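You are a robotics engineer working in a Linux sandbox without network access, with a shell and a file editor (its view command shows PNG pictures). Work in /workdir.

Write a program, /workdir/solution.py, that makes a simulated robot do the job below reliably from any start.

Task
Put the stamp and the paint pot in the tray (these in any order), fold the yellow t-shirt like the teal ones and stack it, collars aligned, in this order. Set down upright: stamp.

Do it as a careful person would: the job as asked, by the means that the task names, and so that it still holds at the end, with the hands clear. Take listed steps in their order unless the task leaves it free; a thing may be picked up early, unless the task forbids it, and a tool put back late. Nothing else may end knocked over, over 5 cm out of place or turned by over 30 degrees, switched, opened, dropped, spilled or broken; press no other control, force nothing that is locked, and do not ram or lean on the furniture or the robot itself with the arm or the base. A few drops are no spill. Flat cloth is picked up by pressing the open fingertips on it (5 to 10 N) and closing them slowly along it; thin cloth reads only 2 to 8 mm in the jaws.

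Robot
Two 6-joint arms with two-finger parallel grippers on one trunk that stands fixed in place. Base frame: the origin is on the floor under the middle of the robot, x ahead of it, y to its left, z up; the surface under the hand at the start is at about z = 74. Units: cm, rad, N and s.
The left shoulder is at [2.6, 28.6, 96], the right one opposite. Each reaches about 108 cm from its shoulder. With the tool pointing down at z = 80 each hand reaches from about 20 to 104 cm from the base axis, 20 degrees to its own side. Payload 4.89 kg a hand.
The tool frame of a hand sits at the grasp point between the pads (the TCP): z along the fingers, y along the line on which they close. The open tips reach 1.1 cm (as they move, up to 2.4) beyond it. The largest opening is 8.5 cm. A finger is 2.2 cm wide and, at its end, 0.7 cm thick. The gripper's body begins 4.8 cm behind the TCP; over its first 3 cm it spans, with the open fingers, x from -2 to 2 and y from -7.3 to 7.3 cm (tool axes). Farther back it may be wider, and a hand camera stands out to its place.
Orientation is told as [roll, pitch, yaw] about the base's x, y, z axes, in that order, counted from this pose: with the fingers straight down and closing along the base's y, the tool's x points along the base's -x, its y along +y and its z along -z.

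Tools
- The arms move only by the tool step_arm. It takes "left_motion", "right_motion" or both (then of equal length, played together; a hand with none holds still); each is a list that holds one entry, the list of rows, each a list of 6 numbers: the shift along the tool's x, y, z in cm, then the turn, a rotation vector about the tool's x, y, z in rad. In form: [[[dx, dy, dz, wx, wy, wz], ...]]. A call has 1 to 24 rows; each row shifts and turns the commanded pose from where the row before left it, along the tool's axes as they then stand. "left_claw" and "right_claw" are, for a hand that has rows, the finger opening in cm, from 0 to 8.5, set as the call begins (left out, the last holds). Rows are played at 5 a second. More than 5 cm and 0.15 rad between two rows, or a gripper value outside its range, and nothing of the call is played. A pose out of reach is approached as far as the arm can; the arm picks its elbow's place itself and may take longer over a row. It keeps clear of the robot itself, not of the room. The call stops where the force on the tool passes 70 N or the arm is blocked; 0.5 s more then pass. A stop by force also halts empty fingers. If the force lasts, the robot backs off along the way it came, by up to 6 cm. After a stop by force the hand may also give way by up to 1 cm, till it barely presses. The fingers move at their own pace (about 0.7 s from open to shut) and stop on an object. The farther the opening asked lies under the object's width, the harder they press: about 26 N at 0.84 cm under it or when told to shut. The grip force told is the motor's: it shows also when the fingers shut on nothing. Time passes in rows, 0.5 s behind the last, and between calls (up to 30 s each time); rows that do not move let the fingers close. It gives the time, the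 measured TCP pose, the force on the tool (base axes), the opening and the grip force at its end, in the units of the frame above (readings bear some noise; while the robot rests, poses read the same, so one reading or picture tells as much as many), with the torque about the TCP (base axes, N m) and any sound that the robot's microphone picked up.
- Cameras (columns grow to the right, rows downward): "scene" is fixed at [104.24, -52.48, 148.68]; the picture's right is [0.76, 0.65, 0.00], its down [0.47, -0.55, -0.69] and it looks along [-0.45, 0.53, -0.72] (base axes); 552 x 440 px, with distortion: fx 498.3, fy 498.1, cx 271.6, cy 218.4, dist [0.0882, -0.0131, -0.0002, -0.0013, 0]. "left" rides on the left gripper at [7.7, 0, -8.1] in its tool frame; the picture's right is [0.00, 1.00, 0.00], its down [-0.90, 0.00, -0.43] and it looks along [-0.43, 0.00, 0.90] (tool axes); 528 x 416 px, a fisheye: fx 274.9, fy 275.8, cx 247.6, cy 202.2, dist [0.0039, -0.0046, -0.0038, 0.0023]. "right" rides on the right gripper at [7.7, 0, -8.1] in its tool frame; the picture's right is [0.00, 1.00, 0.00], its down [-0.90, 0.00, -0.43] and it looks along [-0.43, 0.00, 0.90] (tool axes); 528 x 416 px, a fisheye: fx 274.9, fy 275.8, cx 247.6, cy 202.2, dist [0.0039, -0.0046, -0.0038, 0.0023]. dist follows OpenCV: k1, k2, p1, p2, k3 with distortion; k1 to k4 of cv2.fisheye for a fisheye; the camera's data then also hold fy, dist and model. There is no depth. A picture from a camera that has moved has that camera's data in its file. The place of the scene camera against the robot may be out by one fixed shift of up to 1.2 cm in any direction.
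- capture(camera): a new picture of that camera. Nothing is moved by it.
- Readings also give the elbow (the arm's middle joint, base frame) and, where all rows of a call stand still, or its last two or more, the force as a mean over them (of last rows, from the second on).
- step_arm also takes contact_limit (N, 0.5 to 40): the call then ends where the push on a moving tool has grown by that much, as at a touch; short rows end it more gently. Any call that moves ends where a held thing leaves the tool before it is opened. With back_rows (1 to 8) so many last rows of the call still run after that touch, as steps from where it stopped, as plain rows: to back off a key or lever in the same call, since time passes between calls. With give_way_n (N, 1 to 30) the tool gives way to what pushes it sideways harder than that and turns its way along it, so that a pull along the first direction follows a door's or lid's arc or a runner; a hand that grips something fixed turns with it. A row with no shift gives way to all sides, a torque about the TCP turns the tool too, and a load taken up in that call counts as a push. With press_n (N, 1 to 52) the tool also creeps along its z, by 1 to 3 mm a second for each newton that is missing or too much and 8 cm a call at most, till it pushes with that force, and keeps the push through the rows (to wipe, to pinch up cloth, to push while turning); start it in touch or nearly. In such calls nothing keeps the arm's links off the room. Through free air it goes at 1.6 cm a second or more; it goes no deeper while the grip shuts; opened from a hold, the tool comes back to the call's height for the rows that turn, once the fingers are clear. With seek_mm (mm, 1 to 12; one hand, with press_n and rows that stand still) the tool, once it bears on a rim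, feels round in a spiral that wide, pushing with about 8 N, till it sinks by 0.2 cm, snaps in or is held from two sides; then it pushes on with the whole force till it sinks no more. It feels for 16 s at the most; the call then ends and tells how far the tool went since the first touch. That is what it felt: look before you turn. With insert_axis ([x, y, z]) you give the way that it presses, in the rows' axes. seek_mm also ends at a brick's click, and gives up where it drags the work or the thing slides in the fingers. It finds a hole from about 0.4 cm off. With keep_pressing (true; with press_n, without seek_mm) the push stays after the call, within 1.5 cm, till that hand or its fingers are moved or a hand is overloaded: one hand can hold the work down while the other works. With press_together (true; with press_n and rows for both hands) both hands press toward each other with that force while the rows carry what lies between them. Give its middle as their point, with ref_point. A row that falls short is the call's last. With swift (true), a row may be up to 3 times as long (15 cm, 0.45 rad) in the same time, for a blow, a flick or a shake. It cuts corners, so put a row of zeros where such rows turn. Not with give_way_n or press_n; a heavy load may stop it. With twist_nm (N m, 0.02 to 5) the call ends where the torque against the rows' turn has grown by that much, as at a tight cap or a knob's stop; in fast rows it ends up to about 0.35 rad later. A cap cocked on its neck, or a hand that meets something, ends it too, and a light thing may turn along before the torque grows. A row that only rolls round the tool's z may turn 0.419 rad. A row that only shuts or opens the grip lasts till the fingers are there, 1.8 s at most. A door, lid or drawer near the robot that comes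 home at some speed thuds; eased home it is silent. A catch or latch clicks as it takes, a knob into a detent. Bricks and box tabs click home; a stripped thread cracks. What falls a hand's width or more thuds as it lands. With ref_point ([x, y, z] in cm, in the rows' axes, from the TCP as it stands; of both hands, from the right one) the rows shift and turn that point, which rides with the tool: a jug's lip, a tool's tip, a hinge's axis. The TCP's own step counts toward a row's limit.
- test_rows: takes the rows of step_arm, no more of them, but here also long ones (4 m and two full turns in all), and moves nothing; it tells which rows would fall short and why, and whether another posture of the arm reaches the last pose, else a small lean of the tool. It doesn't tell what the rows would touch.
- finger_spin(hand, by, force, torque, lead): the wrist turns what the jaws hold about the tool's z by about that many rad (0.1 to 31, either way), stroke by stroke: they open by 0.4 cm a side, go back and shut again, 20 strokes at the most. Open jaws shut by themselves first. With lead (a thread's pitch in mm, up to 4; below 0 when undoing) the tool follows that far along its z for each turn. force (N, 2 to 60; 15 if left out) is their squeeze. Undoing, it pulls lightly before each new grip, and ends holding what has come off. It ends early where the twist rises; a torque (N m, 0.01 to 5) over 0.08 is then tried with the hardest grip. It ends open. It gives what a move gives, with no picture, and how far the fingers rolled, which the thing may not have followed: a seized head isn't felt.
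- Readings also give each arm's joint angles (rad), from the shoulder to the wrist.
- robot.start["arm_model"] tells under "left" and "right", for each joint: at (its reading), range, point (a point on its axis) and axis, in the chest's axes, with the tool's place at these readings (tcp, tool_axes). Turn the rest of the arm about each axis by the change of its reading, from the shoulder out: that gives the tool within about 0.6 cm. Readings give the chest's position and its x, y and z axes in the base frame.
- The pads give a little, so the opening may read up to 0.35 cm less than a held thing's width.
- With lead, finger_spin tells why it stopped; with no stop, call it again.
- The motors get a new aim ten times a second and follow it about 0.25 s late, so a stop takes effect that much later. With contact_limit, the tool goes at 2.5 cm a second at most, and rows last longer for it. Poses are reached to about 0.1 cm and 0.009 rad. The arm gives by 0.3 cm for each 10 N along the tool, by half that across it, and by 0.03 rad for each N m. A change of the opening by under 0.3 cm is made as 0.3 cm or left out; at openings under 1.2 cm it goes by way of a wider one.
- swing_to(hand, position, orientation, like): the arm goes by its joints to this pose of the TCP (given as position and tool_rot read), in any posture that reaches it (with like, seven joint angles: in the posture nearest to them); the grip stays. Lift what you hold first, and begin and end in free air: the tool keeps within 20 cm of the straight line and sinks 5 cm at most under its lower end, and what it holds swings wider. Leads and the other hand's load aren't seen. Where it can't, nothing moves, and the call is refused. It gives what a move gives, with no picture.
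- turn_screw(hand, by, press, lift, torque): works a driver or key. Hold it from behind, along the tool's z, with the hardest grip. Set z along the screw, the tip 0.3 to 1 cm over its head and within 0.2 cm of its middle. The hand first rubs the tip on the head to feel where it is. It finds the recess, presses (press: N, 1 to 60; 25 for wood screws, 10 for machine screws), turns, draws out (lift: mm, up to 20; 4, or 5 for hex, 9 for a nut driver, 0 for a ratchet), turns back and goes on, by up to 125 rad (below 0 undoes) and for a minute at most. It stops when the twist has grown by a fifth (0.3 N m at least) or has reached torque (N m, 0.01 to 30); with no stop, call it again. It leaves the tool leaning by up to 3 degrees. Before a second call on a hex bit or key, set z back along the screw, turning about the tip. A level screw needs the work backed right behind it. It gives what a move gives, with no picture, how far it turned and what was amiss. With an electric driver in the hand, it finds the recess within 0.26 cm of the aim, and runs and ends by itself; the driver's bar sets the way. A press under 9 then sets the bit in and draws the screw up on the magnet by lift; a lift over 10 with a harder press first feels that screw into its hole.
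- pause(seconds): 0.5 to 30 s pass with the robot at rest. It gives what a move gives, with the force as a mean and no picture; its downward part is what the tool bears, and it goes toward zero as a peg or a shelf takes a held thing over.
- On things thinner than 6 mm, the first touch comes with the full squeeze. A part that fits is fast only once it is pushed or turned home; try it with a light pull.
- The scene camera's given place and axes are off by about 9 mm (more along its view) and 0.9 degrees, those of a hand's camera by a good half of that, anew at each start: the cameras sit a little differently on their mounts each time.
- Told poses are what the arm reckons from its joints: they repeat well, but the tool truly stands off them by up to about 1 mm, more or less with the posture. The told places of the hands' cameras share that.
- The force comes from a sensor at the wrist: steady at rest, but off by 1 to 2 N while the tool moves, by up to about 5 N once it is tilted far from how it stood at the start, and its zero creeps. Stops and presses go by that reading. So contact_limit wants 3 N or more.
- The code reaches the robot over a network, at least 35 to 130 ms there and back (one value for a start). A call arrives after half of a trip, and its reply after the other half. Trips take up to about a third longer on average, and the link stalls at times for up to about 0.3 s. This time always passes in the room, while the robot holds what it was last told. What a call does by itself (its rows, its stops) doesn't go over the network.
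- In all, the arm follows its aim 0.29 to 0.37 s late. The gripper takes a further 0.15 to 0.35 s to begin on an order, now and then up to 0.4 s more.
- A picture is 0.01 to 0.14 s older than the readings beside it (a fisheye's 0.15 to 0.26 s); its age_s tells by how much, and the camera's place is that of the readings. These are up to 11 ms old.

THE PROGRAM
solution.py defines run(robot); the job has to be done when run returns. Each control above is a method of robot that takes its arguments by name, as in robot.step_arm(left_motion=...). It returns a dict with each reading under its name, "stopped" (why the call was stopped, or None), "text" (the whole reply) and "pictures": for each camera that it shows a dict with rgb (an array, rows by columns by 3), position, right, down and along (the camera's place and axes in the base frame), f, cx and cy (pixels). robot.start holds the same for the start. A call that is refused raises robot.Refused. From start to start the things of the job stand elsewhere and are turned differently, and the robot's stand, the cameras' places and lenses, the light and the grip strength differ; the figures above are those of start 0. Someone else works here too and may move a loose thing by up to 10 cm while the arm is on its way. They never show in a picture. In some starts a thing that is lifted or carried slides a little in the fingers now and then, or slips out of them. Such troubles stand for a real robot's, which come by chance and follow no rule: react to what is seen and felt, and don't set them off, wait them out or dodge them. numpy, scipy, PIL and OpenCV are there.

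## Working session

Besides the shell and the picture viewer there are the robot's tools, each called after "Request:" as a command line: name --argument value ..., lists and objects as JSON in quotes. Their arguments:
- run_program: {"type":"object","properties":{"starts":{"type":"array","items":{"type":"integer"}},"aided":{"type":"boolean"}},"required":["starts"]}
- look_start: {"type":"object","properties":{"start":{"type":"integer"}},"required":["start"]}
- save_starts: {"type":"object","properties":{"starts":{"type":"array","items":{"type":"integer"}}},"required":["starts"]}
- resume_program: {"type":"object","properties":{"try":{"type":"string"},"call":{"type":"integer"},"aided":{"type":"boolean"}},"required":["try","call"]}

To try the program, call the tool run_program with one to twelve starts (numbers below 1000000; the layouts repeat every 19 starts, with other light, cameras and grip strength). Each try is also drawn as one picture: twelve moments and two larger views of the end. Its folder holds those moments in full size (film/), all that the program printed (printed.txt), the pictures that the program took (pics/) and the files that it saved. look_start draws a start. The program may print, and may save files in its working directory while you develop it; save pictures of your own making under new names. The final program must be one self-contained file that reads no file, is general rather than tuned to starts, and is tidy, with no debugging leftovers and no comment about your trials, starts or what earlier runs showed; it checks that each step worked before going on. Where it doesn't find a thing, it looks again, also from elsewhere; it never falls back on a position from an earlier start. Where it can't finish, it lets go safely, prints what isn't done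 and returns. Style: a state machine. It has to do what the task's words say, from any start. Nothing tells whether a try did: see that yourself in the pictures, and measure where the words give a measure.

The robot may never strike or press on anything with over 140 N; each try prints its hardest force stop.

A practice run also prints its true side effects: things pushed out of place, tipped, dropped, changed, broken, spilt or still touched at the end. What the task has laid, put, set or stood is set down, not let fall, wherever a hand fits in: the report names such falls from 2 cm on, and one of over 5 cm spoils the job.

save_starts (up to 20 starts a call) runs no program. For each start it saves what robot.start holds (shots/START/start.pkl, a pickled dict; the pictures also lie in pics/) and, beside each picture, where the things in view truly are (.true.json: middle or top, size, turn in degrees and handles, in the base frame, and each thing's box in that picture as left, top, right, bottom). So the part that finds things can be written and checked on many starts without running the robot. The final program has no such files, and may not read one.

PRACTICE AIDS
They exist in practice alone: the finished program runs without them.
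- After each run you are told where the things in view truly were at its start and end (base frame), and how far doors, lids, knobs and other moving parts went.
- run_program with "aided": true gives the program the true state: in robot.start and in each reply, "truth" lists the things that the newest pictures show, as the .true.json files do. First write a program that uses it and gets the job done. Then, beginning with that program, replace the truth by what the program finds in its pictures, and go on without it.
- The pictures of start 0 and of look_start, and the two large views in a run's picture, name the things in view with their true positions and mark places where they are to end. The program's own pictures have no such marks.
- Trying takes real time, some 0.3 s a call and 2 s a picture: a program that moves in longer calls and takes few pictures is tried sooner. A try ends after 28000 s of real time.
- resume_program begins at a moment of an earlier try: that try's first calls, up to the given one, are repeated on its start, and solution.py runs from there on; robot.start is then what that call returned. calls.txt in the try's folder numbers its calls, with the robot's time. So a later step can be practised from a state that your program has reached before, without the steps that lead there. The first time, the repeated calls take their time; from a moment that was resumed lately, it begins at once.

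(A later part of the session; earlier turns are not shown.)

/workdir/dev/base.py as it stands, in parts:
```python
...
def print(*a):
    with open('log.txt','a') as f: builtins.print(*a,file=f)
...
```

```bash
cd /workdir; ls; ls dev data runs; cat dev/base.py
```

```text
data
dev
pics
runs
shots
solution.py
start0
viz
data:
s0.pkl
s1.pkl
s10.pkl
s11.pkl
s12.pkl
s13.pkl
s14.pkl
s15.pkl
s16.pkl
s17.pkl
s18.pkl
s2.pkl
s3.pkl
s4.pkl
s5.pkl
s6.pkl
s7.pkl
s8.pkl
s9.pkl
t0.pkl
t1.pkl
t10.pkl
t11.pkl
t12.pkl
t13.pkl
t14.pkl
t15.pkl
t16.pkl
t17.pkl
t18.pkl
t2.pkl
t3.pkl
t4.pkl
t5.pkl
t6.pkl
t7.pkl
t8.pkl
t9.pkl

dev:
base.py
layouts.py
montage.py
sheet.py

runs:
002_start0
003_start0
004_start17
004_start3
005_start17
006_start17
007_start17
008_start17
009_start17
010_start17
011_start17
012_start17
013_start17
014_start17
015_start17
016_start17
017_start0
017_start1
017_start2
017_start3
017_start4
017_start5
017_start6
017_start7
017_start8
017_start9
018_start10
018_start11
018_start12
018_start13
018_start14
018_start15
018_start16
018_start17
018_start18
import numpy as np, cv2, time
from scipy.spatial.transform import Rotation as Rot, Slerp
import builtins
def print(*a):
    with open('log.txt','a') as f: builtins.print(*a,file=f)
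R0=np.diag([-1.,1.,-1.])
def rot(roll=0,pitch=0,yaw=0): return Rot.from_euler('xyz',[roll,pitch,yaw]).as_matrix()@R0
def Rz(a): return Rot.from_rotvec([0,0,a]).as_matrix()
def project(cam,P):
    d=np.asarray(P,float)-cam['position']
    x,y,z=d@cam['right'],d@cam['down'],d@cam['along']
    k=cam['dist']
    if cam['model']=='fisheye':
        r=np.hypot(x,y)+1e-9; t=np.arctan2(r,z); t2=t*t
        s=t*(1+t2*(k[0]+t2*(k[1]+t2*(k[2]+t2*k[3]))))/r
        u,v=x*s,y*s
    else:
        z=np.maximum(z,1e-3);a,b=x/z,y/z; r2=np.minimum(a*a+b*b,2); s=1+r2*(k[0]+r2*(k[1]+r2*k[4]))
        u=a*s+2*k[2]*a*b+k[3]*(r2+2*a*a); v=b*s+k[2]*(r2+2*b*b)+2*k[3]*a*b
    return np.stack([cam['cx']+cam['f']*u,cam['cy']+cam['fy']*v],-1)
def ortho(cam,x0=50,x1=130,y0=-80,y1=80,z=74.3,res=0.2):
    xs=np.arange(x1,x0,-res); ys=np.arange(y1,y0,-res)
    X,Y=np.meshgrid(xs,ys,indexing='ij')
    uv=project(cam,np.stack([X,Y,np.full_like(X,z)],-1)).astype(np.float32)
    return cv2.remap(cam['rgb'],uv[...,0],uv[...,1],cv2.INTER_CUBIC)
class Bot:
    def __init__(s,robot):
        s.r=robot; s.last=robot.start; s.cmd={}; s.truth=robot.start.get('truth'); s.n=0
        for h in('left','right'): s.sync(h)
    def pose(s,h): return np.array(s.last[h+'_position'],float),rot(*s.last[h+'_tool_rot'])
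    def sync(s,h): s.cmd[h]=s.pose(h)
    def note(s,o):
        if 'left_position' in o: s.last=o
        if o.get('truth'): s.truth=o['truth']
        return o
    def cap(s,c):
        o=s.note(s.r.capture(camera=c)); return o['pictures'][c]
    def shirt(s):
        for t in s.truth or []:
            if t['name']=='yellow t-shirt': return t
    def play(s,paths,claw={},**kw):
        n=len(next(iter(paths.values()))); o=None
        for i in range(0,n,24):
            a=dict(kw)
            for h,ps in paths.items():
                rows=[]; p,R=s.cmd[h]
                for q,Q in ps[i:i+24]:
                    rows.append([float(v) for v in np.r_[R.T@(q-p),Rot.from_matrix(R.T@Q).as_rotvec()]]); p,R=q,Q
                a[h+'_motion']=[rows]; s.cmd[h]=(p,R)
                if h in claw: a[h+'_claw']=float(claw[h])
            t=time.time(); t0=s.last['t']; o=s.note(s.r.step_arm(**a))
            print(f"  [{o['t']:.1f} +{o['t']-t0:.1f}s real {time.time()-t:.1f}]",*[f"{h[0]} {o[h+'_position']} F{o[h+'_ft_force']} gap {o[h+'_finger_gap']} gf {o[h+'_grip_force']}" for h in paths],(o['stopped'] or '')[:70])
            short=[h for h in paths if np.linalg.norm(s.pose(h)[0]-s.cmd[h][0])>1.0]
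            if short and not o['stopped']: print('   SHORT',short,[s.cmd[h][0].round(1) for h in short],o['text'][:0])
            if o['stopped'] or 'press_n' in kw or short:
                for h in paths: s.sync(h)
                if o['stopped'] or short: break
        return o
    def move(s,claw={},step=4.5,turn=0.14,hold=0,**kw):
        goals={h:kw.pop(h) for h in('left','right') if h in kw}
        goals={h:(g if isinstance(g,list) else [g]) for h,g in goals.items()}
        paths={h:[] for h in goals}; cur={h:s.cmd[h] for h in goals}
        for k in range(max(map(len,goals.values()))):
            seg={}
            for h in goals:
                q,Q=goals[h][min(k,len(goals[h])-1)]; p,R=cur[h]
                q=p if q is None else np.array(q,float); Q=R if Q is None else Q
                seg[h]=(p,R,q,Rot.from_matrix(R.T@Q).as_rotvec()); cur[h]=(q,Q)
            n=max(1,*[int(np.ceil(max(np.linalg.norm(q-p)/step,np.linalg.norm(w)/turn))) for p,R,q,w in seg.values()])
            for h,(p,R,q,w) in seg.items():
                paths[h]+=[(p+(q-p)*i/n,R@Rot.from_rotvec(w*i/n).as_matrix()) for i in range(1,n+1)]
        for h in paths: paths[h]+=[paths[h][-1]]*hold
        return s.play(paths,claw,**kw)
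    def still(s,hands,n=1,claw=None,**kw):
        return s.play({h:[s.cmd[h]]*n for h in hands},{} if claw is None else {h:claw for h in hands},**kw)
def save(name,rgb): cv2.imwrite(name,np.ascontiguousarray(rgb[...,::-1]))
def thing(b,name,key='centre'):
    for t in b.truth:
        if t['name']==name and key in t: return t
def look_rot(h,d,up=(0,0,1)):
    """tool rotation whose camera looks along d (camera on top side)"""
    z=np.array(d,float); z/=np.linalg.norm(z); y=np.cross(z,up); y/=np.linalg.norm(y); x=np.cross(y,z)
    return np.stack([x,y,z],1)@Rot.from_rotvec([0,0.44,0]).as_matrix()
def brief(b):
    s=b.shirt()
    if s: print('   shirt',{k:s.get(k) for k in('centre','own_corners','neck','lies_open','top_z')})
def clear_aided(b):
    tray=thing(b,'tray','top'); a=np.radians(tray['yaw']+90); ax=np.array([np.cos(a),np.sin(a),0])
    items=[(thing(b,'stamp'),78.4,-4.3),(thing(b,'paint pot'),78.0,4.3)]
    for t,z,o in items:
        p=np.array(t['centre']); p[2]=z; q=np.array(tray['top'])+ax*o; q[2]=z+0.45
        R=pose('left',p+[0,0,14])[1]
        b.move(left=[(p+[0,0,14],R),(p,None)],claw={'left':7.5})
        b.still(['left'],1,0)
        b.move(left=[(p+[0,0,9],None),(q+[0,0,9],None),(q+[0,0,1],None)])
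        b.move(left=(q-[0,0,1],None),contact_limit=4)
        b.still(['left'],1,6.5)
        b.move(left=(q+[0,0,14],None))
SIDE={'left':1.,'right':-1.}
def ik(h,p,R):
    """returns wrist distance from shoulder, joint-5 sine, points"""
    s=SIDE[h]; base=np.array([6,42*s,96.]); z=R[:,2]; W=np.asarray(p,float)-24.2*z; d=W-base
    r=np.hypot(d[0],d[1]); hd=np.arctan2(d[1],d[0])+s*np.arcsin(min(1,13.4/r))
    u=np.array([np.cos(hd),np.sin(hd),0]); n=np.array([-u[1],u[0],0])
    a=np.cross(z,n); sn=np.linalg.norm(a); a/=sn
    w=W-10*a-base; D=np.hypot(w@u,w[2])
    return D,sn
def lean_to(h,p,yaw=0,maxd=79.5):
    s=SIDE[h]; d=np.array([p[0]-6,p[1]-42*s]); hd=np.arctan2(d[1],d[0])+s*0.15
    ax=np.array([np.sin(hd),-np.cos(hd),0])
    for t in np.arange(0,1.3,0.05):
        R=Rot.from_rotvec(ax*t).as_matrix()@rot(0,0,yaw)
        if ik(h,p,R)[0]<maxd: return R,t
    return None,None

OTHER={'left':'right','right':'left'}
def lean(h,p,t,yaw=0):
    s=SIDE[h]; d=np.array([p[0]-6,p[1]-42*s]); hd=np.arctan2(d[1],d[0])+s*0.15
    return Rot.from_rotvec(np.array([np.sin(hd),-np.cos(hd),0])*t).as_matrix()@rot(0,0,yaw)
def pose(h,p,yaw=0,tmin=0):
    R,t=lean_to(h,p,yaw)
    assert R is not None,(h,p)
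    return (np.array(p,float),lean(h,p,max(t,tmin),yaw))
def yellow(rgb):
    f=cv2.GaussianBlur(rgb,(0,0),0.8).astype(np.float32); r,g,bl=f[...,0],f[...,1],f[...,2]; s=r+g+bl+1
    return ((g-bl)/s>0.15)&((r-g)/s<0.14)&((r-g)/s>0)&(s>60)
def biggest(m):
    n,l,st,_=cv2.connectedComponentsWithStats(m.astype(np.uint8))
    return l==1+np.argmax(st[1:,4]) if n>1 else m
def ortho_pts(m,x1=130,y1=80,res=0.2):
    i,j=np.nonzero(m); return np.stack([x1-i*res,y1-j*res],1)
def rays(cam,uv):
    uv=np.asarray(uv,np.float64).reshape(-1,1,2); K=np.array([[cam['f'],0,cam['cx']],[0,cam['fy'],cam['cy']],[0,0,1]])
    if cam['model']=='fisheye':
        a=(uv[:,0]-[cam['cx'],cam['cy']])/[cam['f'],cam['fy']]; td=np.linalg.norm(a,axis=1)+1e-9; t=td.copy(); k=cam['dist']
        for _ in range(5): t2=t*t; t=td/(1+t2*(k[0]+t2*(k[1]+t2*(k[2]+t2*k[3]))))
        v=np.c_[a/td[:,None]*np.sin(t)[:,None],np.cos(t)]
    else:
        a=cv2.undistortPoints(uv,K,np.array(cam['dist']))[:,0]; v=np.c_[a,np.ones(len(a))]
    d=v@np.stack([cam['right'],cam['down'],cam['along']]); return d/np.linalg.norm(d,axis=1,keepdims=True)
def pinch(b,tg,opening=4,press=7,ztop=76.9,n=1):
    """tg: {hand:(xy,yaw)}"""
    ps={h:pose(h,(*xy,76.5),yaw) for h,(xy,yaw) in tg.items()}
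    b.move(claw={h:opening for h in tg},**{h:[(p+[0,0,10],R),(np.r_[p[:2],ztop],R)] for h,(p,R) in ps.items()})
    b.still(list(tg),3,None,press_n=press)
    b.still(list(tg),1,0,press_n=press)

def grid(o,x1=130,y1=80,res=0.2,marks=()):
    o=o.copy()
    for x in range(50,131,10): cv2.putText(o,str(x),(0,int((x1-x)/res)+3),0,.35,(0,0,255))
    for y in range(-80,81,10): cv2.putText(o,'|'+str(y),(int((y1-y)/res)-1,10),0,.35,(0,0,255))
    for k,p in enumerate(marks): cv2.circle(o,(int((y1-p[1])/res),int((x1-p[0])/res)),3,[(255,0,0),(255,0,255),(0,0,255),(0,255,255),(0,255,0)][k%5],1)
    return o
def top(b,h,name,Y=None):
    p=b.cap(h); brief(b); s=b.shirt(); Y=round(b.pose(h)[0][1]) if Y is None else Y
    o=ortho(p,45,125,Y-45,Y+45,74.4,0.15); save(name+'.png',grid(o,125,Y+45,0.15,s['own_corners']+[s['neck']] if s else ()))
    return ortho_pts(biggest(yellow(o)),125,Y+45,0.15)

def arc(p,q,hgt,n=6,zend=None):
    p=np.array(p,float); q=np.array(q,float)
    return [p+(q-p)*(1-np.cos(t))/2+[0,0,hgt*np.sin(t)] for t in np.linspace(0,np.pi,n+1)[1:]]
def lookout(b,name,Y,X=70):
    b.move(left=[(b.pose('left')[0]+[0,0,9],None),pose('left',(70,Y+32,105))],right=[(b.pose('right')[0]+[0,0,9],None),pose('right',(X,Y-2,120),0,0.1)])
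    b.still(['left','right'],1,8.5)
    return top(b,'right',name,Y)
def fwd(t,yaw,head=0): return Rz(head)@Rot.from_rotvec([0,-t,0]).as_matrix()@rot(0,0,yaw)
def level(h,p,head,tmin=0,maxd=80):
    for t in np.arange(tmin,1.2,0.03):
        R=fwd(t,0,head)
        if ik(h,p,R)[0]<maxd: return np.array(p,float),R
    raise ValueError((h,p))
def pinch2(b,tg,opening=4,press=7,ztop=76.9):
    ps={h:level(h,(*xy,80),head) for h,(xy,head) in tg.items()}
    b.move(claw={h:opening for h in tg},**{h:[(np.r_[p[:2],76.5]-9*R[:,2],R),(np.r_[p[:2],ztop],R)] for h,(p,R) in ps.items()})
    b.still(list(tg),3,None,press_n=press)
    o=b.still(list(tg),1,0,press_n=press)
    return all(o[h+'_finger_gap']>0.1 for h in tg)
```

```bash
cd /workdir; cat dev/sheet.py; cat dev/layouts.py; cat /tmp/cal.py; python3 -c "
import pickle
s=pickle.load(open('shots/0/start.pkl','rb'))
print(s.keys())
import pprint
pprint.pprint(s['arm_model'])
t=pickle.load(open('data/t0.pkl','rb'))
pprint.pprint(t)
"
```

```text
import sys,cv2,numpy as np,glob
def sheet(fs,out='/workdir/viz/a.png',cols=3,w=528,h=416):
    ims=[]
    for f in fs:
        a=cv2.imread(f); s=min(w/a.shape[1],h/a.shape[0]); a=cv2.resize(a,None,fx=s,fy=s,interpolation=cv2.INTER_AREA if s<1 else cv2.INTER_CUBIC)
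        im=np.zeros((h,w,3),np.uint8); im[:min(h,a.shape[0]),:min(w,a.shape[1])]=a[:h,:w]
        p=f.split('/'); r=[x for x in p if '_start' in x]
        cv2.putText(im,(r[0].replace('start','')+' ' if r else '')+p[-1][:-4],(4,14),0,.5,(0,0,255),1,cv2.LINE_AA); ims.append(im)
    while len(ims)%cols: ims.append(ims[0]*0)
    cv2.imwrite(out,np.vstack([np.hstack(ims[i:i+cols]) for i in range(0,len(ims),cols)]))
if __name__=='__main__':
    a=sys.argv[1:]; kw={}
    while a and '=' in a[0]:
        k,v=a.pop(0).split('='); kw[k]=v if k=='out' else int(v)
    sheet(a,**kw)
import json,glob,numpy as np,cv2
def things(s):
    T={}
    for f in sorted(glob.glob(f'/workdir/shots/{s}/pics/*.true.json')):
        for t in json.load(open(f))['things']:
            if 'centre' in t:
                n=t['name']
                if 'teal' in n: n='top' if t['centre'][2]>76 else 'low'
                T[n]=t
    return T
EDGE={**{s:57.3 for s in(1,2,3,4,5,7,8,12,16,17)},**{s:62.3 for s in(0,6,9,10,15,18)},**{s:67.3 for s in(11,13,14)}}
if __name__=='__main__':
    ims=[]
    for s in range(19):
        T=things(s); im=np.full((240,540,3),255,np.uint8); P=lambda p:(int((90-p[1])*3),int((130-p[0])*3))
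        cv2.line(im,P((EDGE[s],90)),P((EDGE[s],-90)),(0,0,0)); cv2.line(im,P((50,0)),P((130,0)),(200,200,200))
        for sd in(1,-1):
            for r in(92.5,105): cv2.circle(im,P((6,42*sd)),int(r*3),(200,200,255) if r>100 else (200,255,200))
        out=f'{s:2} e{EDGE[s]:.0f}'
        for n,col in(('tray',(128,128,128)),('low',(128,128,0)),('top',(160,160,0))):
            if n not in T: continue
            t=T[n]; a=np.radians(t['yaw']); u=np.array([np.cos(a),np.sin(a)]); v=np.array([-u[1],u[0]]); c=np.array(t['centre'][:2])
            cs=np.array([c+i*u*t['size'][0]/2+j*v*t['size'][1]/2 for i,j in((1,1),(1,-1),(-1,-1),(-1,1))])
            cv2.polylines(im,[np.array([P(p) for p in cs])],True,col,2)
            if n!='low': out+=f" {n} {c} {t['yaw']+90:4.0f} y[{cs[:,1].min():.0f},{cs[:,1].max():.0f}] x[{cs[:,0].min():.0f},{cs[:,0].max():.0f}]"
            if n=='top': out+=f" lead reach {np.linalg.norm(c+11*u-[6,-42]):.0f} corners {np.linalg.norm(cs-[6,-42],axis=1).round()}"
        for n,col,r in(('stamp',(0,100,200),2.6),('paint pot',(0,0,255),2.2),('yellow t-shirt',(0,200,220),11)):
            if n in T: cv2.circle(im,P(T[n]['centre']),int(r*3),col,2)
        cv2.putText(im,str(s),(4,16),0,.6,(0,0,0)); cv2.rectangle(im,(0,0),(539,239),(0,0,0)); ims.append(im); print(out)
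    ims.append(im*0); cv2.imwrite('/workdir/viz/a.png',np.vstack([np.hstack(ims[i:i+4]) for i in range(0,20,4)]))
import pickle,sys,numpy as np,cv2,time,itertools
sys.path.insert(0,'/workdir/dev'); from base import *
import builtins; print=builtins.print
from scipy.optimize import least_squares
def fix(cam,e):
    M=np.stack([cam['right'],cam['down'],cam['along']],1); c=dict(cam)
    c['position']=np.array(cam['position'])+M@e[:3]
    c['right'],c['down'],c['along']=(M@Rot.from_rotvec(e[3:]).as_matrix()).T
    return c
def calib(views):
    sift=cv2.SIFT_create(1500,contrastThreshold=0.012); F=[]
    for v in views:
        g=cv2.cvtColor(v['rgb'],cv2.COLOR_RGB2GRAY)
        k,d=sift.detectAndCompute(g,None); M=np.stack([v['right'],v['down'],v['along']],1)
        F.append((rays(v,[p.pt for p in k])@M,d,M,np.array(v['position'])))
    pairs=[]
    for a,b in itertools.combinations(F,2):
        m=[(x.queryIdx,x.trainIdx) for x,y in cv2.BFMatcher().knnMatch(a[1],b[1],2) if x.distance<0.8*y.distance]
        i,j=np.array(m).T; far=np.einsum('ij,ij->i',a[0][i],b[0][j])<np.cos(0.03)
        pairs.append([a[0][i[far]],a[2],a[3],b[0][j[far]],b[2],b[3]])
    def res(e,split=False):
        Q=Rot.from_rotvec(e[3:]).as_matrix(); out=[]
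        for da,Ma,pa,db,Mb,pb in pairs:
            t=pb+Mb@e[:3]-pa-Ma@e[:3]; t/=np.linalg.norm(t); u=da@(Ma@Q).T; w=db@(Mb@Q).T
            out.append(np.einsum('ij,ij->i',np.cross(t,u),w)/np.sqrt((np.cross(t,u)**2+np.cross(t,w)**2).sum(1)))
        return out if split else np.r_[np.concatenate(out)/0.0015,e[:3]/0.5,e[3:]/0.008]
    e=np.zeros(6)
    for gate,fs in((0.04,6),(0.012,2),(0.005,1)):
        for p,r in zip(pairs,res(e,True)): k=abs(r)<gate; p[0]=p[0][k]; p[3]=p[3][k]
        e=least_squares(res,e,loss='cauchy',f_scale=fs,x_scale=[1,1,1,.02,.02,.02]).x
    return e,sum(len(p[0]) for p in pairs)
def lid(cam,c):
    o=ortho(cam,c[0]-4,c[0]+4,c[1]-4,c[1]+4,79.5,0.1).min(2).astype(np.float32)
    if o.min()==0: return None
    gx,gy=cv2.Sobel(o,-1,1,0),cv2.Sobel(o,-1,0,1); best=None
    y,x=np.mgrid[-25:26,-25:26]; r=np.hypot(x,y)+1e-6; w=np.exp(-(r-21.5)**2/2)
    S=cv2.filter2D(np.tanh(gx/60),-1,(-w*x/r).astype(np.float32))+cv2.filter2D(np.tanh(gy/60),-1,(-w*y/r).astype(np.float32))
    i,j=np.unravel_index(S.argmax(),S.shape); return np.array([4-i*.1,4-j*.1])
if __name__=='__main__':
  E0=[];E1=[]
  for s in range(19):
    D=pickle.load(open(f'/workdir/data/s{s}.pkl','rb')); T=pickle.load(open(f'/workdir/data/t{s}.pkl','rb'))
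    for h in SIDE:
        V=[p for c,p,_,_ in D if c==h]; t=time.time(); e,n=calib(V[:4]); t=time.time()-t
        c=T['paint pot']['centre']; W=[v for v in V if np.linalg.norm(np.array(v['position'][:2])-c[:2])<40]
        a=[lid(v,c) for v in W]; b=[lid(fix(v,e),c) for v in W]
        a=[np.linalg.norm(x) for x in a if x is not None]; b=[np.linalg.norm(x) for x in b if x is not None]; E0+=a;E1+=b
        print(s,h[0],n,f'{t:.1f}s',e[:3].round(2),np.degrees(e[3:]).round(2),np.round(a,1),np.round(b,1))
  print(np.percentile(E0,[50,75,90]),np.percentile(E1,[50,75,90]))
dict_keys(['stopped', 'text', 't', 'left_position', 'left_tool_rot', 'left_ft_force', 'left_wrist_torque', 'left_finger_gap', 'left_grip_force', 'left_joint angles', 'left_elbow', 'right_position', 'right_tool_rot', 'right_ft_force', 'right_wrist_torque', 'right_finger_gap', 'right_grip_force', 'right_joint angles', 'right_elbow', 'chest position', 'chest axes', 'pictures', 'arm_model'])
{'left': {'at': [0.25325, 0.25482, 0.0, 1.42855, 1.6818, 1.57062, 0.25412],
          'axis': [[0.0, 0.0, -1.0],
                   [0.2506, 0.9681, 0.0],
                   [0.0, 0.0, 0.0],
                   [0.2506, 0.9681, 0.0],
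                   [-0.2506, -0.9681, 0.0],
                   [0.9681, -0.2506, -0.0014],
                   [0.0014, -0.0002, 1.0]],
          'point': [[6.0, 42.0, 0.0],
                    [2.54, 28.64, 0.0],
                    [2.54, 28.64, 0.0],
                    [16.19, 38.64, 41.13],
                    [53.9, 28.88, 36.73],
                    [50.72, 16.58, 36.73],
                    [60.39, 14.08, 26.72]],
          'range': [[-2.96706, 2.96706],
                    [-1.65806, 1.95477],
                    [0.0, 0.0],
                    [0.03491, 2.86234],
                    [-1.15192, 4.76475],
                    [-2.96706, 2.96706],
                    [-3.05433, 3.05433]],
          'slides': [False, False, False, False, False, False, False],
          'tcp': [60.37, 14.08, 12.51],
          'tool_axes': [[-1.0, -0.0008, 0.0014],
                        [-0.0008, 1.0, 0.0002],
                        [-0.0014, 0.0002, -1.0]]},
 'right': {'at': [-0.09966, 0.233, 0.0, 1.42035, 1.65335, 1.57097, -0.09948],
           'axis': [[0.0, 0.0, 1.0],
                    [0.0994, 0.995, 0.0],
                    [0.0, 0.0, 0.0],
                    [0.0994, 0.995, 0.0],
                    [-0.0994, -0.995, 0.0],
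                    [-0.995, 0.0994, 0.0001],
                    [-0.0001, -0.0002, -1.0]],
           'point': [[6.0, -42.0, 0.0],
                     [7.37, -28.27, 0.0],
                     [7.37, -28.27, 0.0],
                     [15.83, -42.28, 41.35],
                     [54.71, -46.16, 38.12],
                     [55.97, -33.53, 38.12],
                     [65.92, -34.52, 28.12]],
           'range': [[-2.96706, 2.96706],
                     [-1.65806, 1.95477],
                     [0.0, 0.0],
                     [0.03491, 2.86234],
                     [-1.15192, 4.76475],
                     [-2.96706, 2.96706],
                     [-3.05433, 3.05433]],
           'slides': [False, False, False, False, False, False, False],
           'tcp': [65.92, -34.52, 13.91],
           'tool_axes': [[-1.0, 0.0001, 0.0001],
                         [0.0001, 1.0, -0.0002],
                         [-0.0001, -0.0002, -1.0]]}}
{'low': {'centre': [88.4, -50.4, 75.0],
         'foot_top_z': [73.8, 76.2],
         'name': 'folded teal t-shirt',
         'size': [21.5, 24.4, 2.1],
         'tilt': 0,
         'yaw': -62.0},
 'paint pot': {'centre': [76.7, -4.3, 76.7],
               'foot_top_z': [74.0, 79.5],
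               'name': 'paint pot',
               'size': [4.4, 4.4, 5.5],
               'tilt': 0,
               'yaw': 123.0},
 'stamp': {'centre': [85.9, -7.9, 77.1],
           'foot_top_z': [74.0, 80.3],
           'name': 'stamp',
           'size': [5.2, 5.2, 6.3],
           'tilt': 0,
           'yaw': 109.0},
 'top': {'centre': [87.2, -50.3, 77.1],
         'foot_top_z': [76.1, 78.1],
         'name': 'folded teal t-shirt',
         'size': [21.5, 24.4, 2.1],
         'tilt': 0,
         'yaw': -60.0},
 'tray': {'centre': [77.3, 10.6, 75.1],
          'foot_top_z': [74.0, 76.2],
          'name': 'tray',
          'size': [11.0, 19.0, 2.2],
          'tilt': 0,
          'yaw': -85.0},
 'yellow t-shirt': {'centre': [88.8, -23.2, 77.0],
                    'corners': [[89.1, -13.2, 74.9],
                                [79.7, -13.5, 75.5],
                                [87.6, -33.8, 75.3],
                                [100.1, -27.1, 74.6]],
                    'lies_open': 0.18,
                    'name': 'yellow t-shirt',
                    'neck': [98.7, -25.9, 74.9],
                    'own_corners': [[81.1, -21.0, 74.2],
                                    [87.6, -26.1, 74.5],
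                                    [87.4, -31.8, 74.1],
                                    [83.5, -14.2, 74.1]],
                    'top_z': 82.8}}
```

```bash
cd /workdir; python3 dev/layouts.py; cat /tmp/e.py | head -40; ls /tmp/*.py; ls runs/014_start17 runs/016_start17 runs/004_start17 runs/004_start3
```

```text
 0 e62 tray [77.3 10.6]    5 y[4,17] x[67,87] top [ 87.2 -50.3]   30 y[-66,-35] x[71,103] lead reach 89 corners [98. 80. 65. 87.]
 1 e57
 2 e57 tray [76. 22.]    0 y[16,28] x[66,86]
 3 e57 tray [76. 42.]    0 y[36,48] x[66,86] top [ 77.5 -34.8]   13 y[-48,-22] x[63,92] lead reach 74 corners [86. 62. 59. 84.]
 4 e57 tray [76. 62.]    0 y[56,68] x[66,86] top [ 86.1 -17.2]   20 y[-31,-3] x[71,101] lead reach 85 corners [97. 73. 72. 96.]
 5 e57 tray [76. 22.]    0 y[16,28] x[66,86] top [ 75.1 -56.6]    8 y[-69,-44] x[62,89] lead reach 75 corners [86. 64. 56. 80.]
 6 e62
 7 e57 tray [76. 22.]    0 y[16,28] x[66,86] top [ 73.7 -54.2]   -3 y[-66,-43] x[61,86] lead reach 71 corners [83. 59. 56. 80.]
 8 e57 tray [76. 32.]    0 y[26,38] x[66,86] top [ 81.3 -42. ]   10 y[-55,-29] x[67,95] lead reach 78 corners [90. 66. 62. 86.]
 9 e62 tray [81. 32.]    0 y[26,38] x[72,90]
10 e62 tray [81. 42.]    0 y[36,48] x[72,90]
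11 e67
12 e57 tray [83.2 18.1]  244 y[7,29] x[74,92] top [ 90.5 -41.4]   -8 y[-54,-29] x[77,104] lead reach 84 corners [96. 71. 75. 99.]
13 e67 tray [86. 32.]    0 y[26,38] x[76,96] top [ 97.1 -43.6]   -2 y[-55,-32] x[85,110] lead reach 92 corners [104.  79.  80. 104.]
14 e67 tray [86. 37.]    0 y[32,42] x[76,96] top [ 91.6 -42.9]   -2 y[-54,-32] x[79,104] lead reach 86 corners [98. 74. 74. 99.]
15 e62
16 e57 tray [79.1 20.8]  169 y[14,28] x[69,89]
17 e57 tray [76. 42.]    0 y[36,48] x[66,86] top [ 79.5 -36.1]   -4 y[-48,-25] x[67,92] lead reach 73 corners [85. 61. 64. 88.]
18 e62 tray [81. 37.]    0 y[32,42] x[72,90]
import pickle
def run(robot):
    b=Bot(robot); D=[]
    for c in SIDE: D.append((c,robot.start['pictures'][c],b.pose(c),b.truth))
    for x,y,z,yaw,t in((66,28,124,0,0.1),(78,52,116,-1.3,0.1),(76,20,116,1.3,0.1),(60,48,114,0,0.15)):
        b.move(claw={h:8.5 for h in SIDE},hold=1,**{h:pose(h,(x,SIDE[h]*y,z),SIDE[h]*yaw,t) for h in SIDE})
        for c in SIDE:
            p=b.cap(c); D.append((c,p,b.pose(c),b.truth))
    pickle.dump(D,open('survey.pkl','wb'))
/tmp/cal.py
/tmp/e.py
/tmp/t.py
/tmp/v.py
runs/004_start17:
calls.txt
film
film.png
o1.png
pics
printed.txt
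solution.py

runs/004_start3:
calls.txt
film
film.png
o1.png
pics
printed.txt
solution.py

runs/014_start17:
a0.png
a1.png
a3.png
calls.txt
film
film.png
log.txt
pics
printed.txt
solution.py

runs/016_start17:
a3.png
calls.txt
film
film.png
log.txt
pics
printed.txt
solution.py
```

View /workdir/viz/a.png

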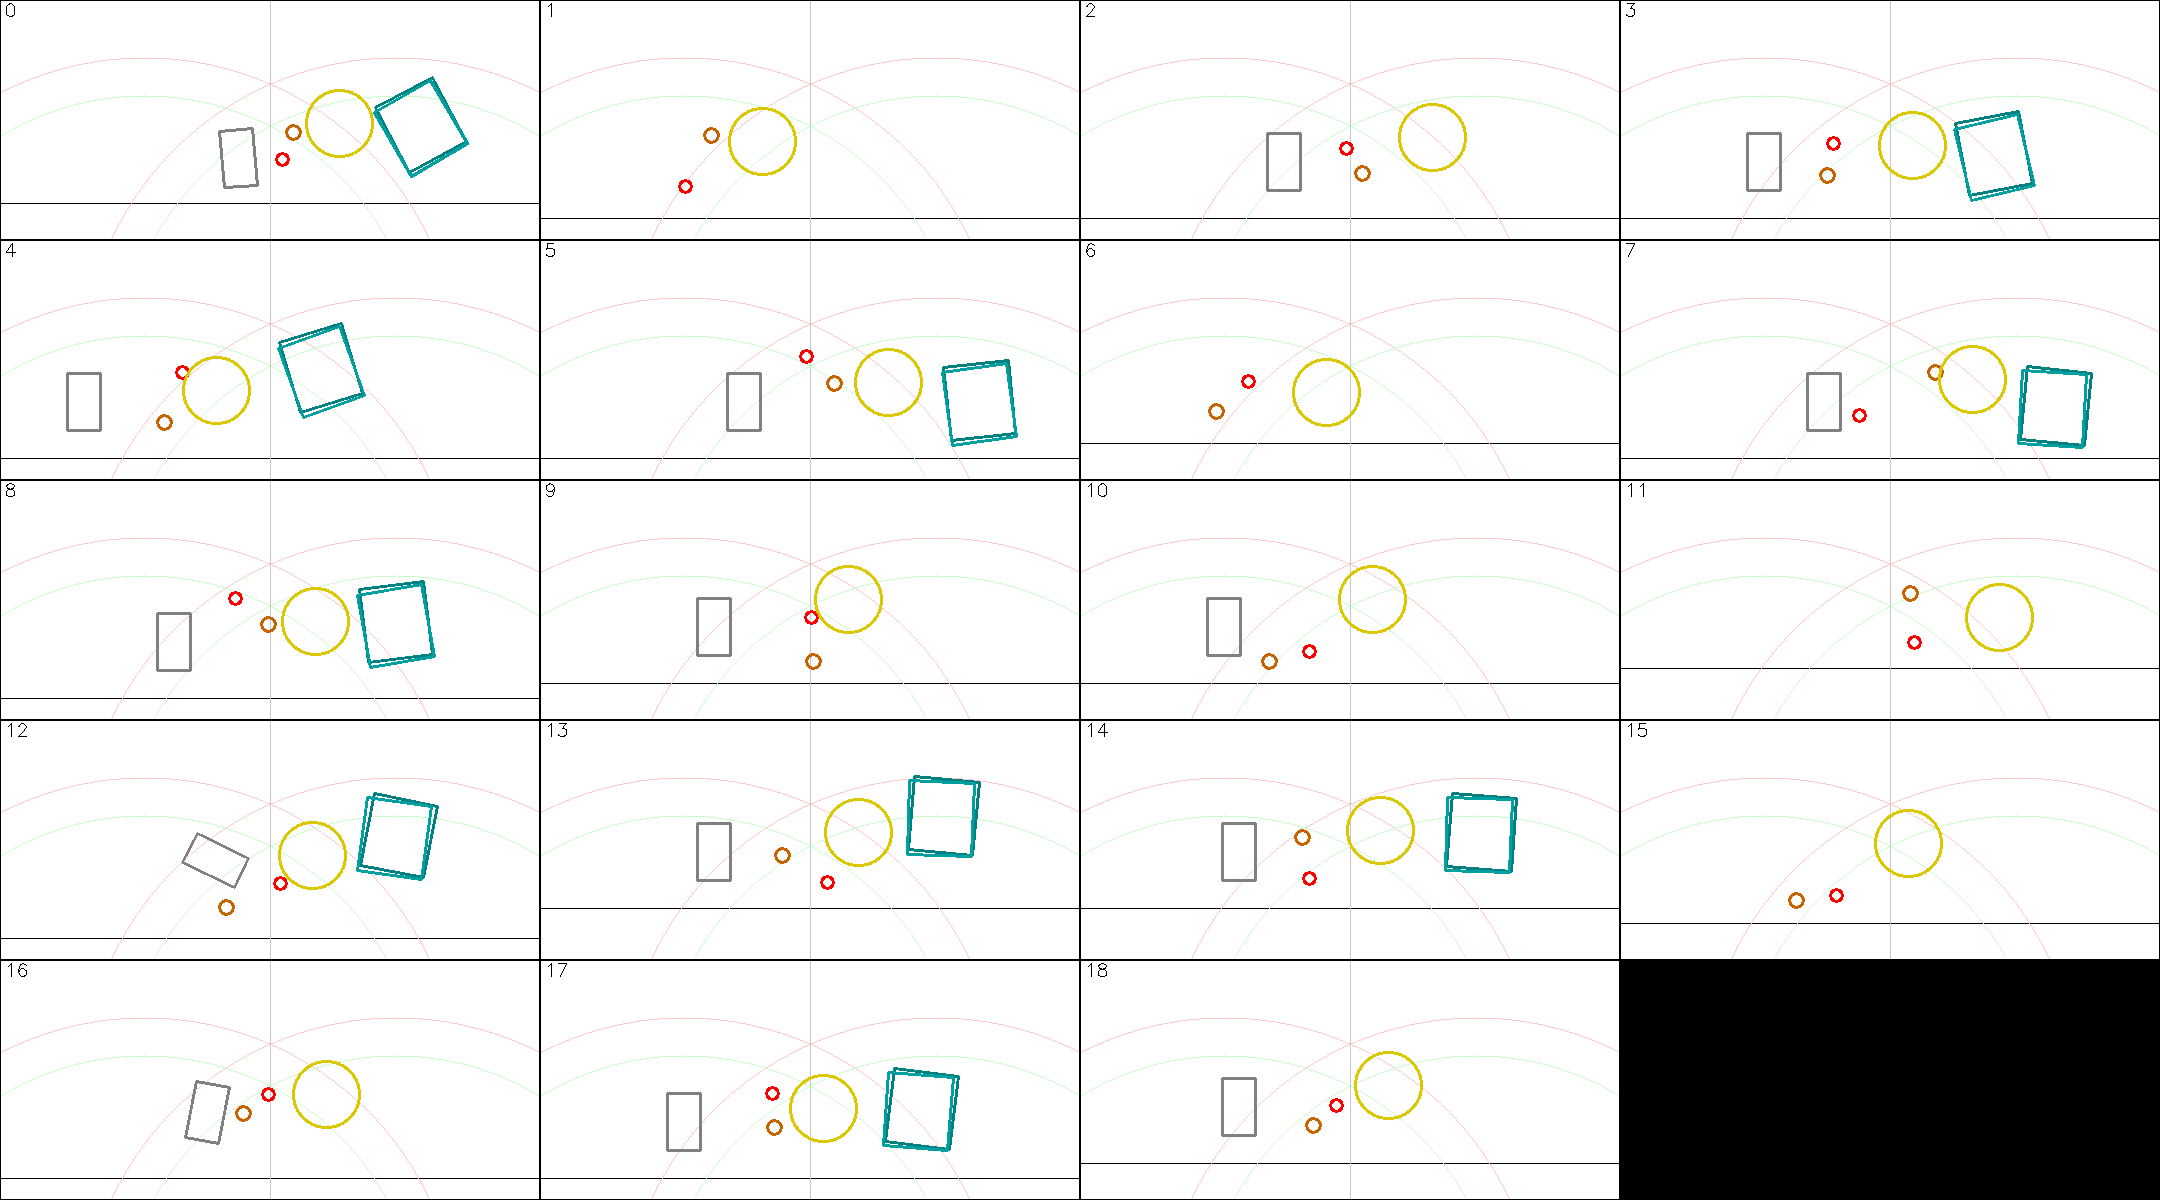

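View /workdir/start0/pics/000_scene.png

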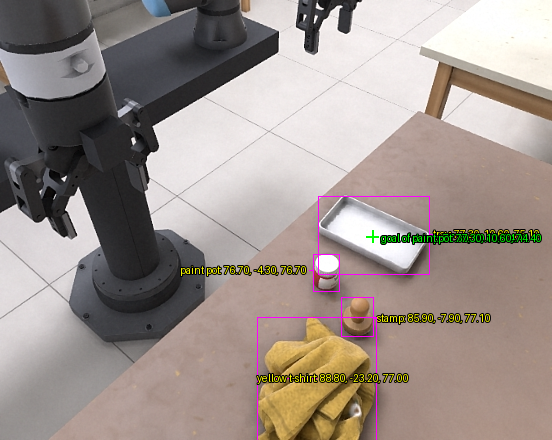

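```bash
cd /workdir; cat > /tmp/v.py <<'E'
import pickle,sys,cv2,numpy as np
ims=[]
for s in (0,4,11,12):
    D=pickle.load(open(f'data/s{s}.pkl','rb'))
    ims.append(np.hstack([D[i][1]['rgb'] for i in (2,3,6,5)]))
cv2.imwrite('viz/a.png',np.vstack(ims)[...,::-1])
E
python3 /tmp/v.py; python3 dev/sheet.py out=viz/b.png cols=4 w=500 h=450 runs/005_start17/*.png runs/008_start17/a*.png runs/009_start17/a*.png runs/014_start17/a*.png; ls runs/005_start17 runs/008_start17 runs/009_start17
```

```text
runs/005_start17:
a1.png
a2.png
calls.txt
film
film.png
log.txt
pics
printed.txt
solution.py

runs/008_start17:
a1.png
calls.txt
film
film.png
log.txt
pics
printed.txt
solution.py

runs/009_start17:
a1.png
a2.png
calls.txt
film
film.png
log.txt
pics
printed.txt
solution.py
```

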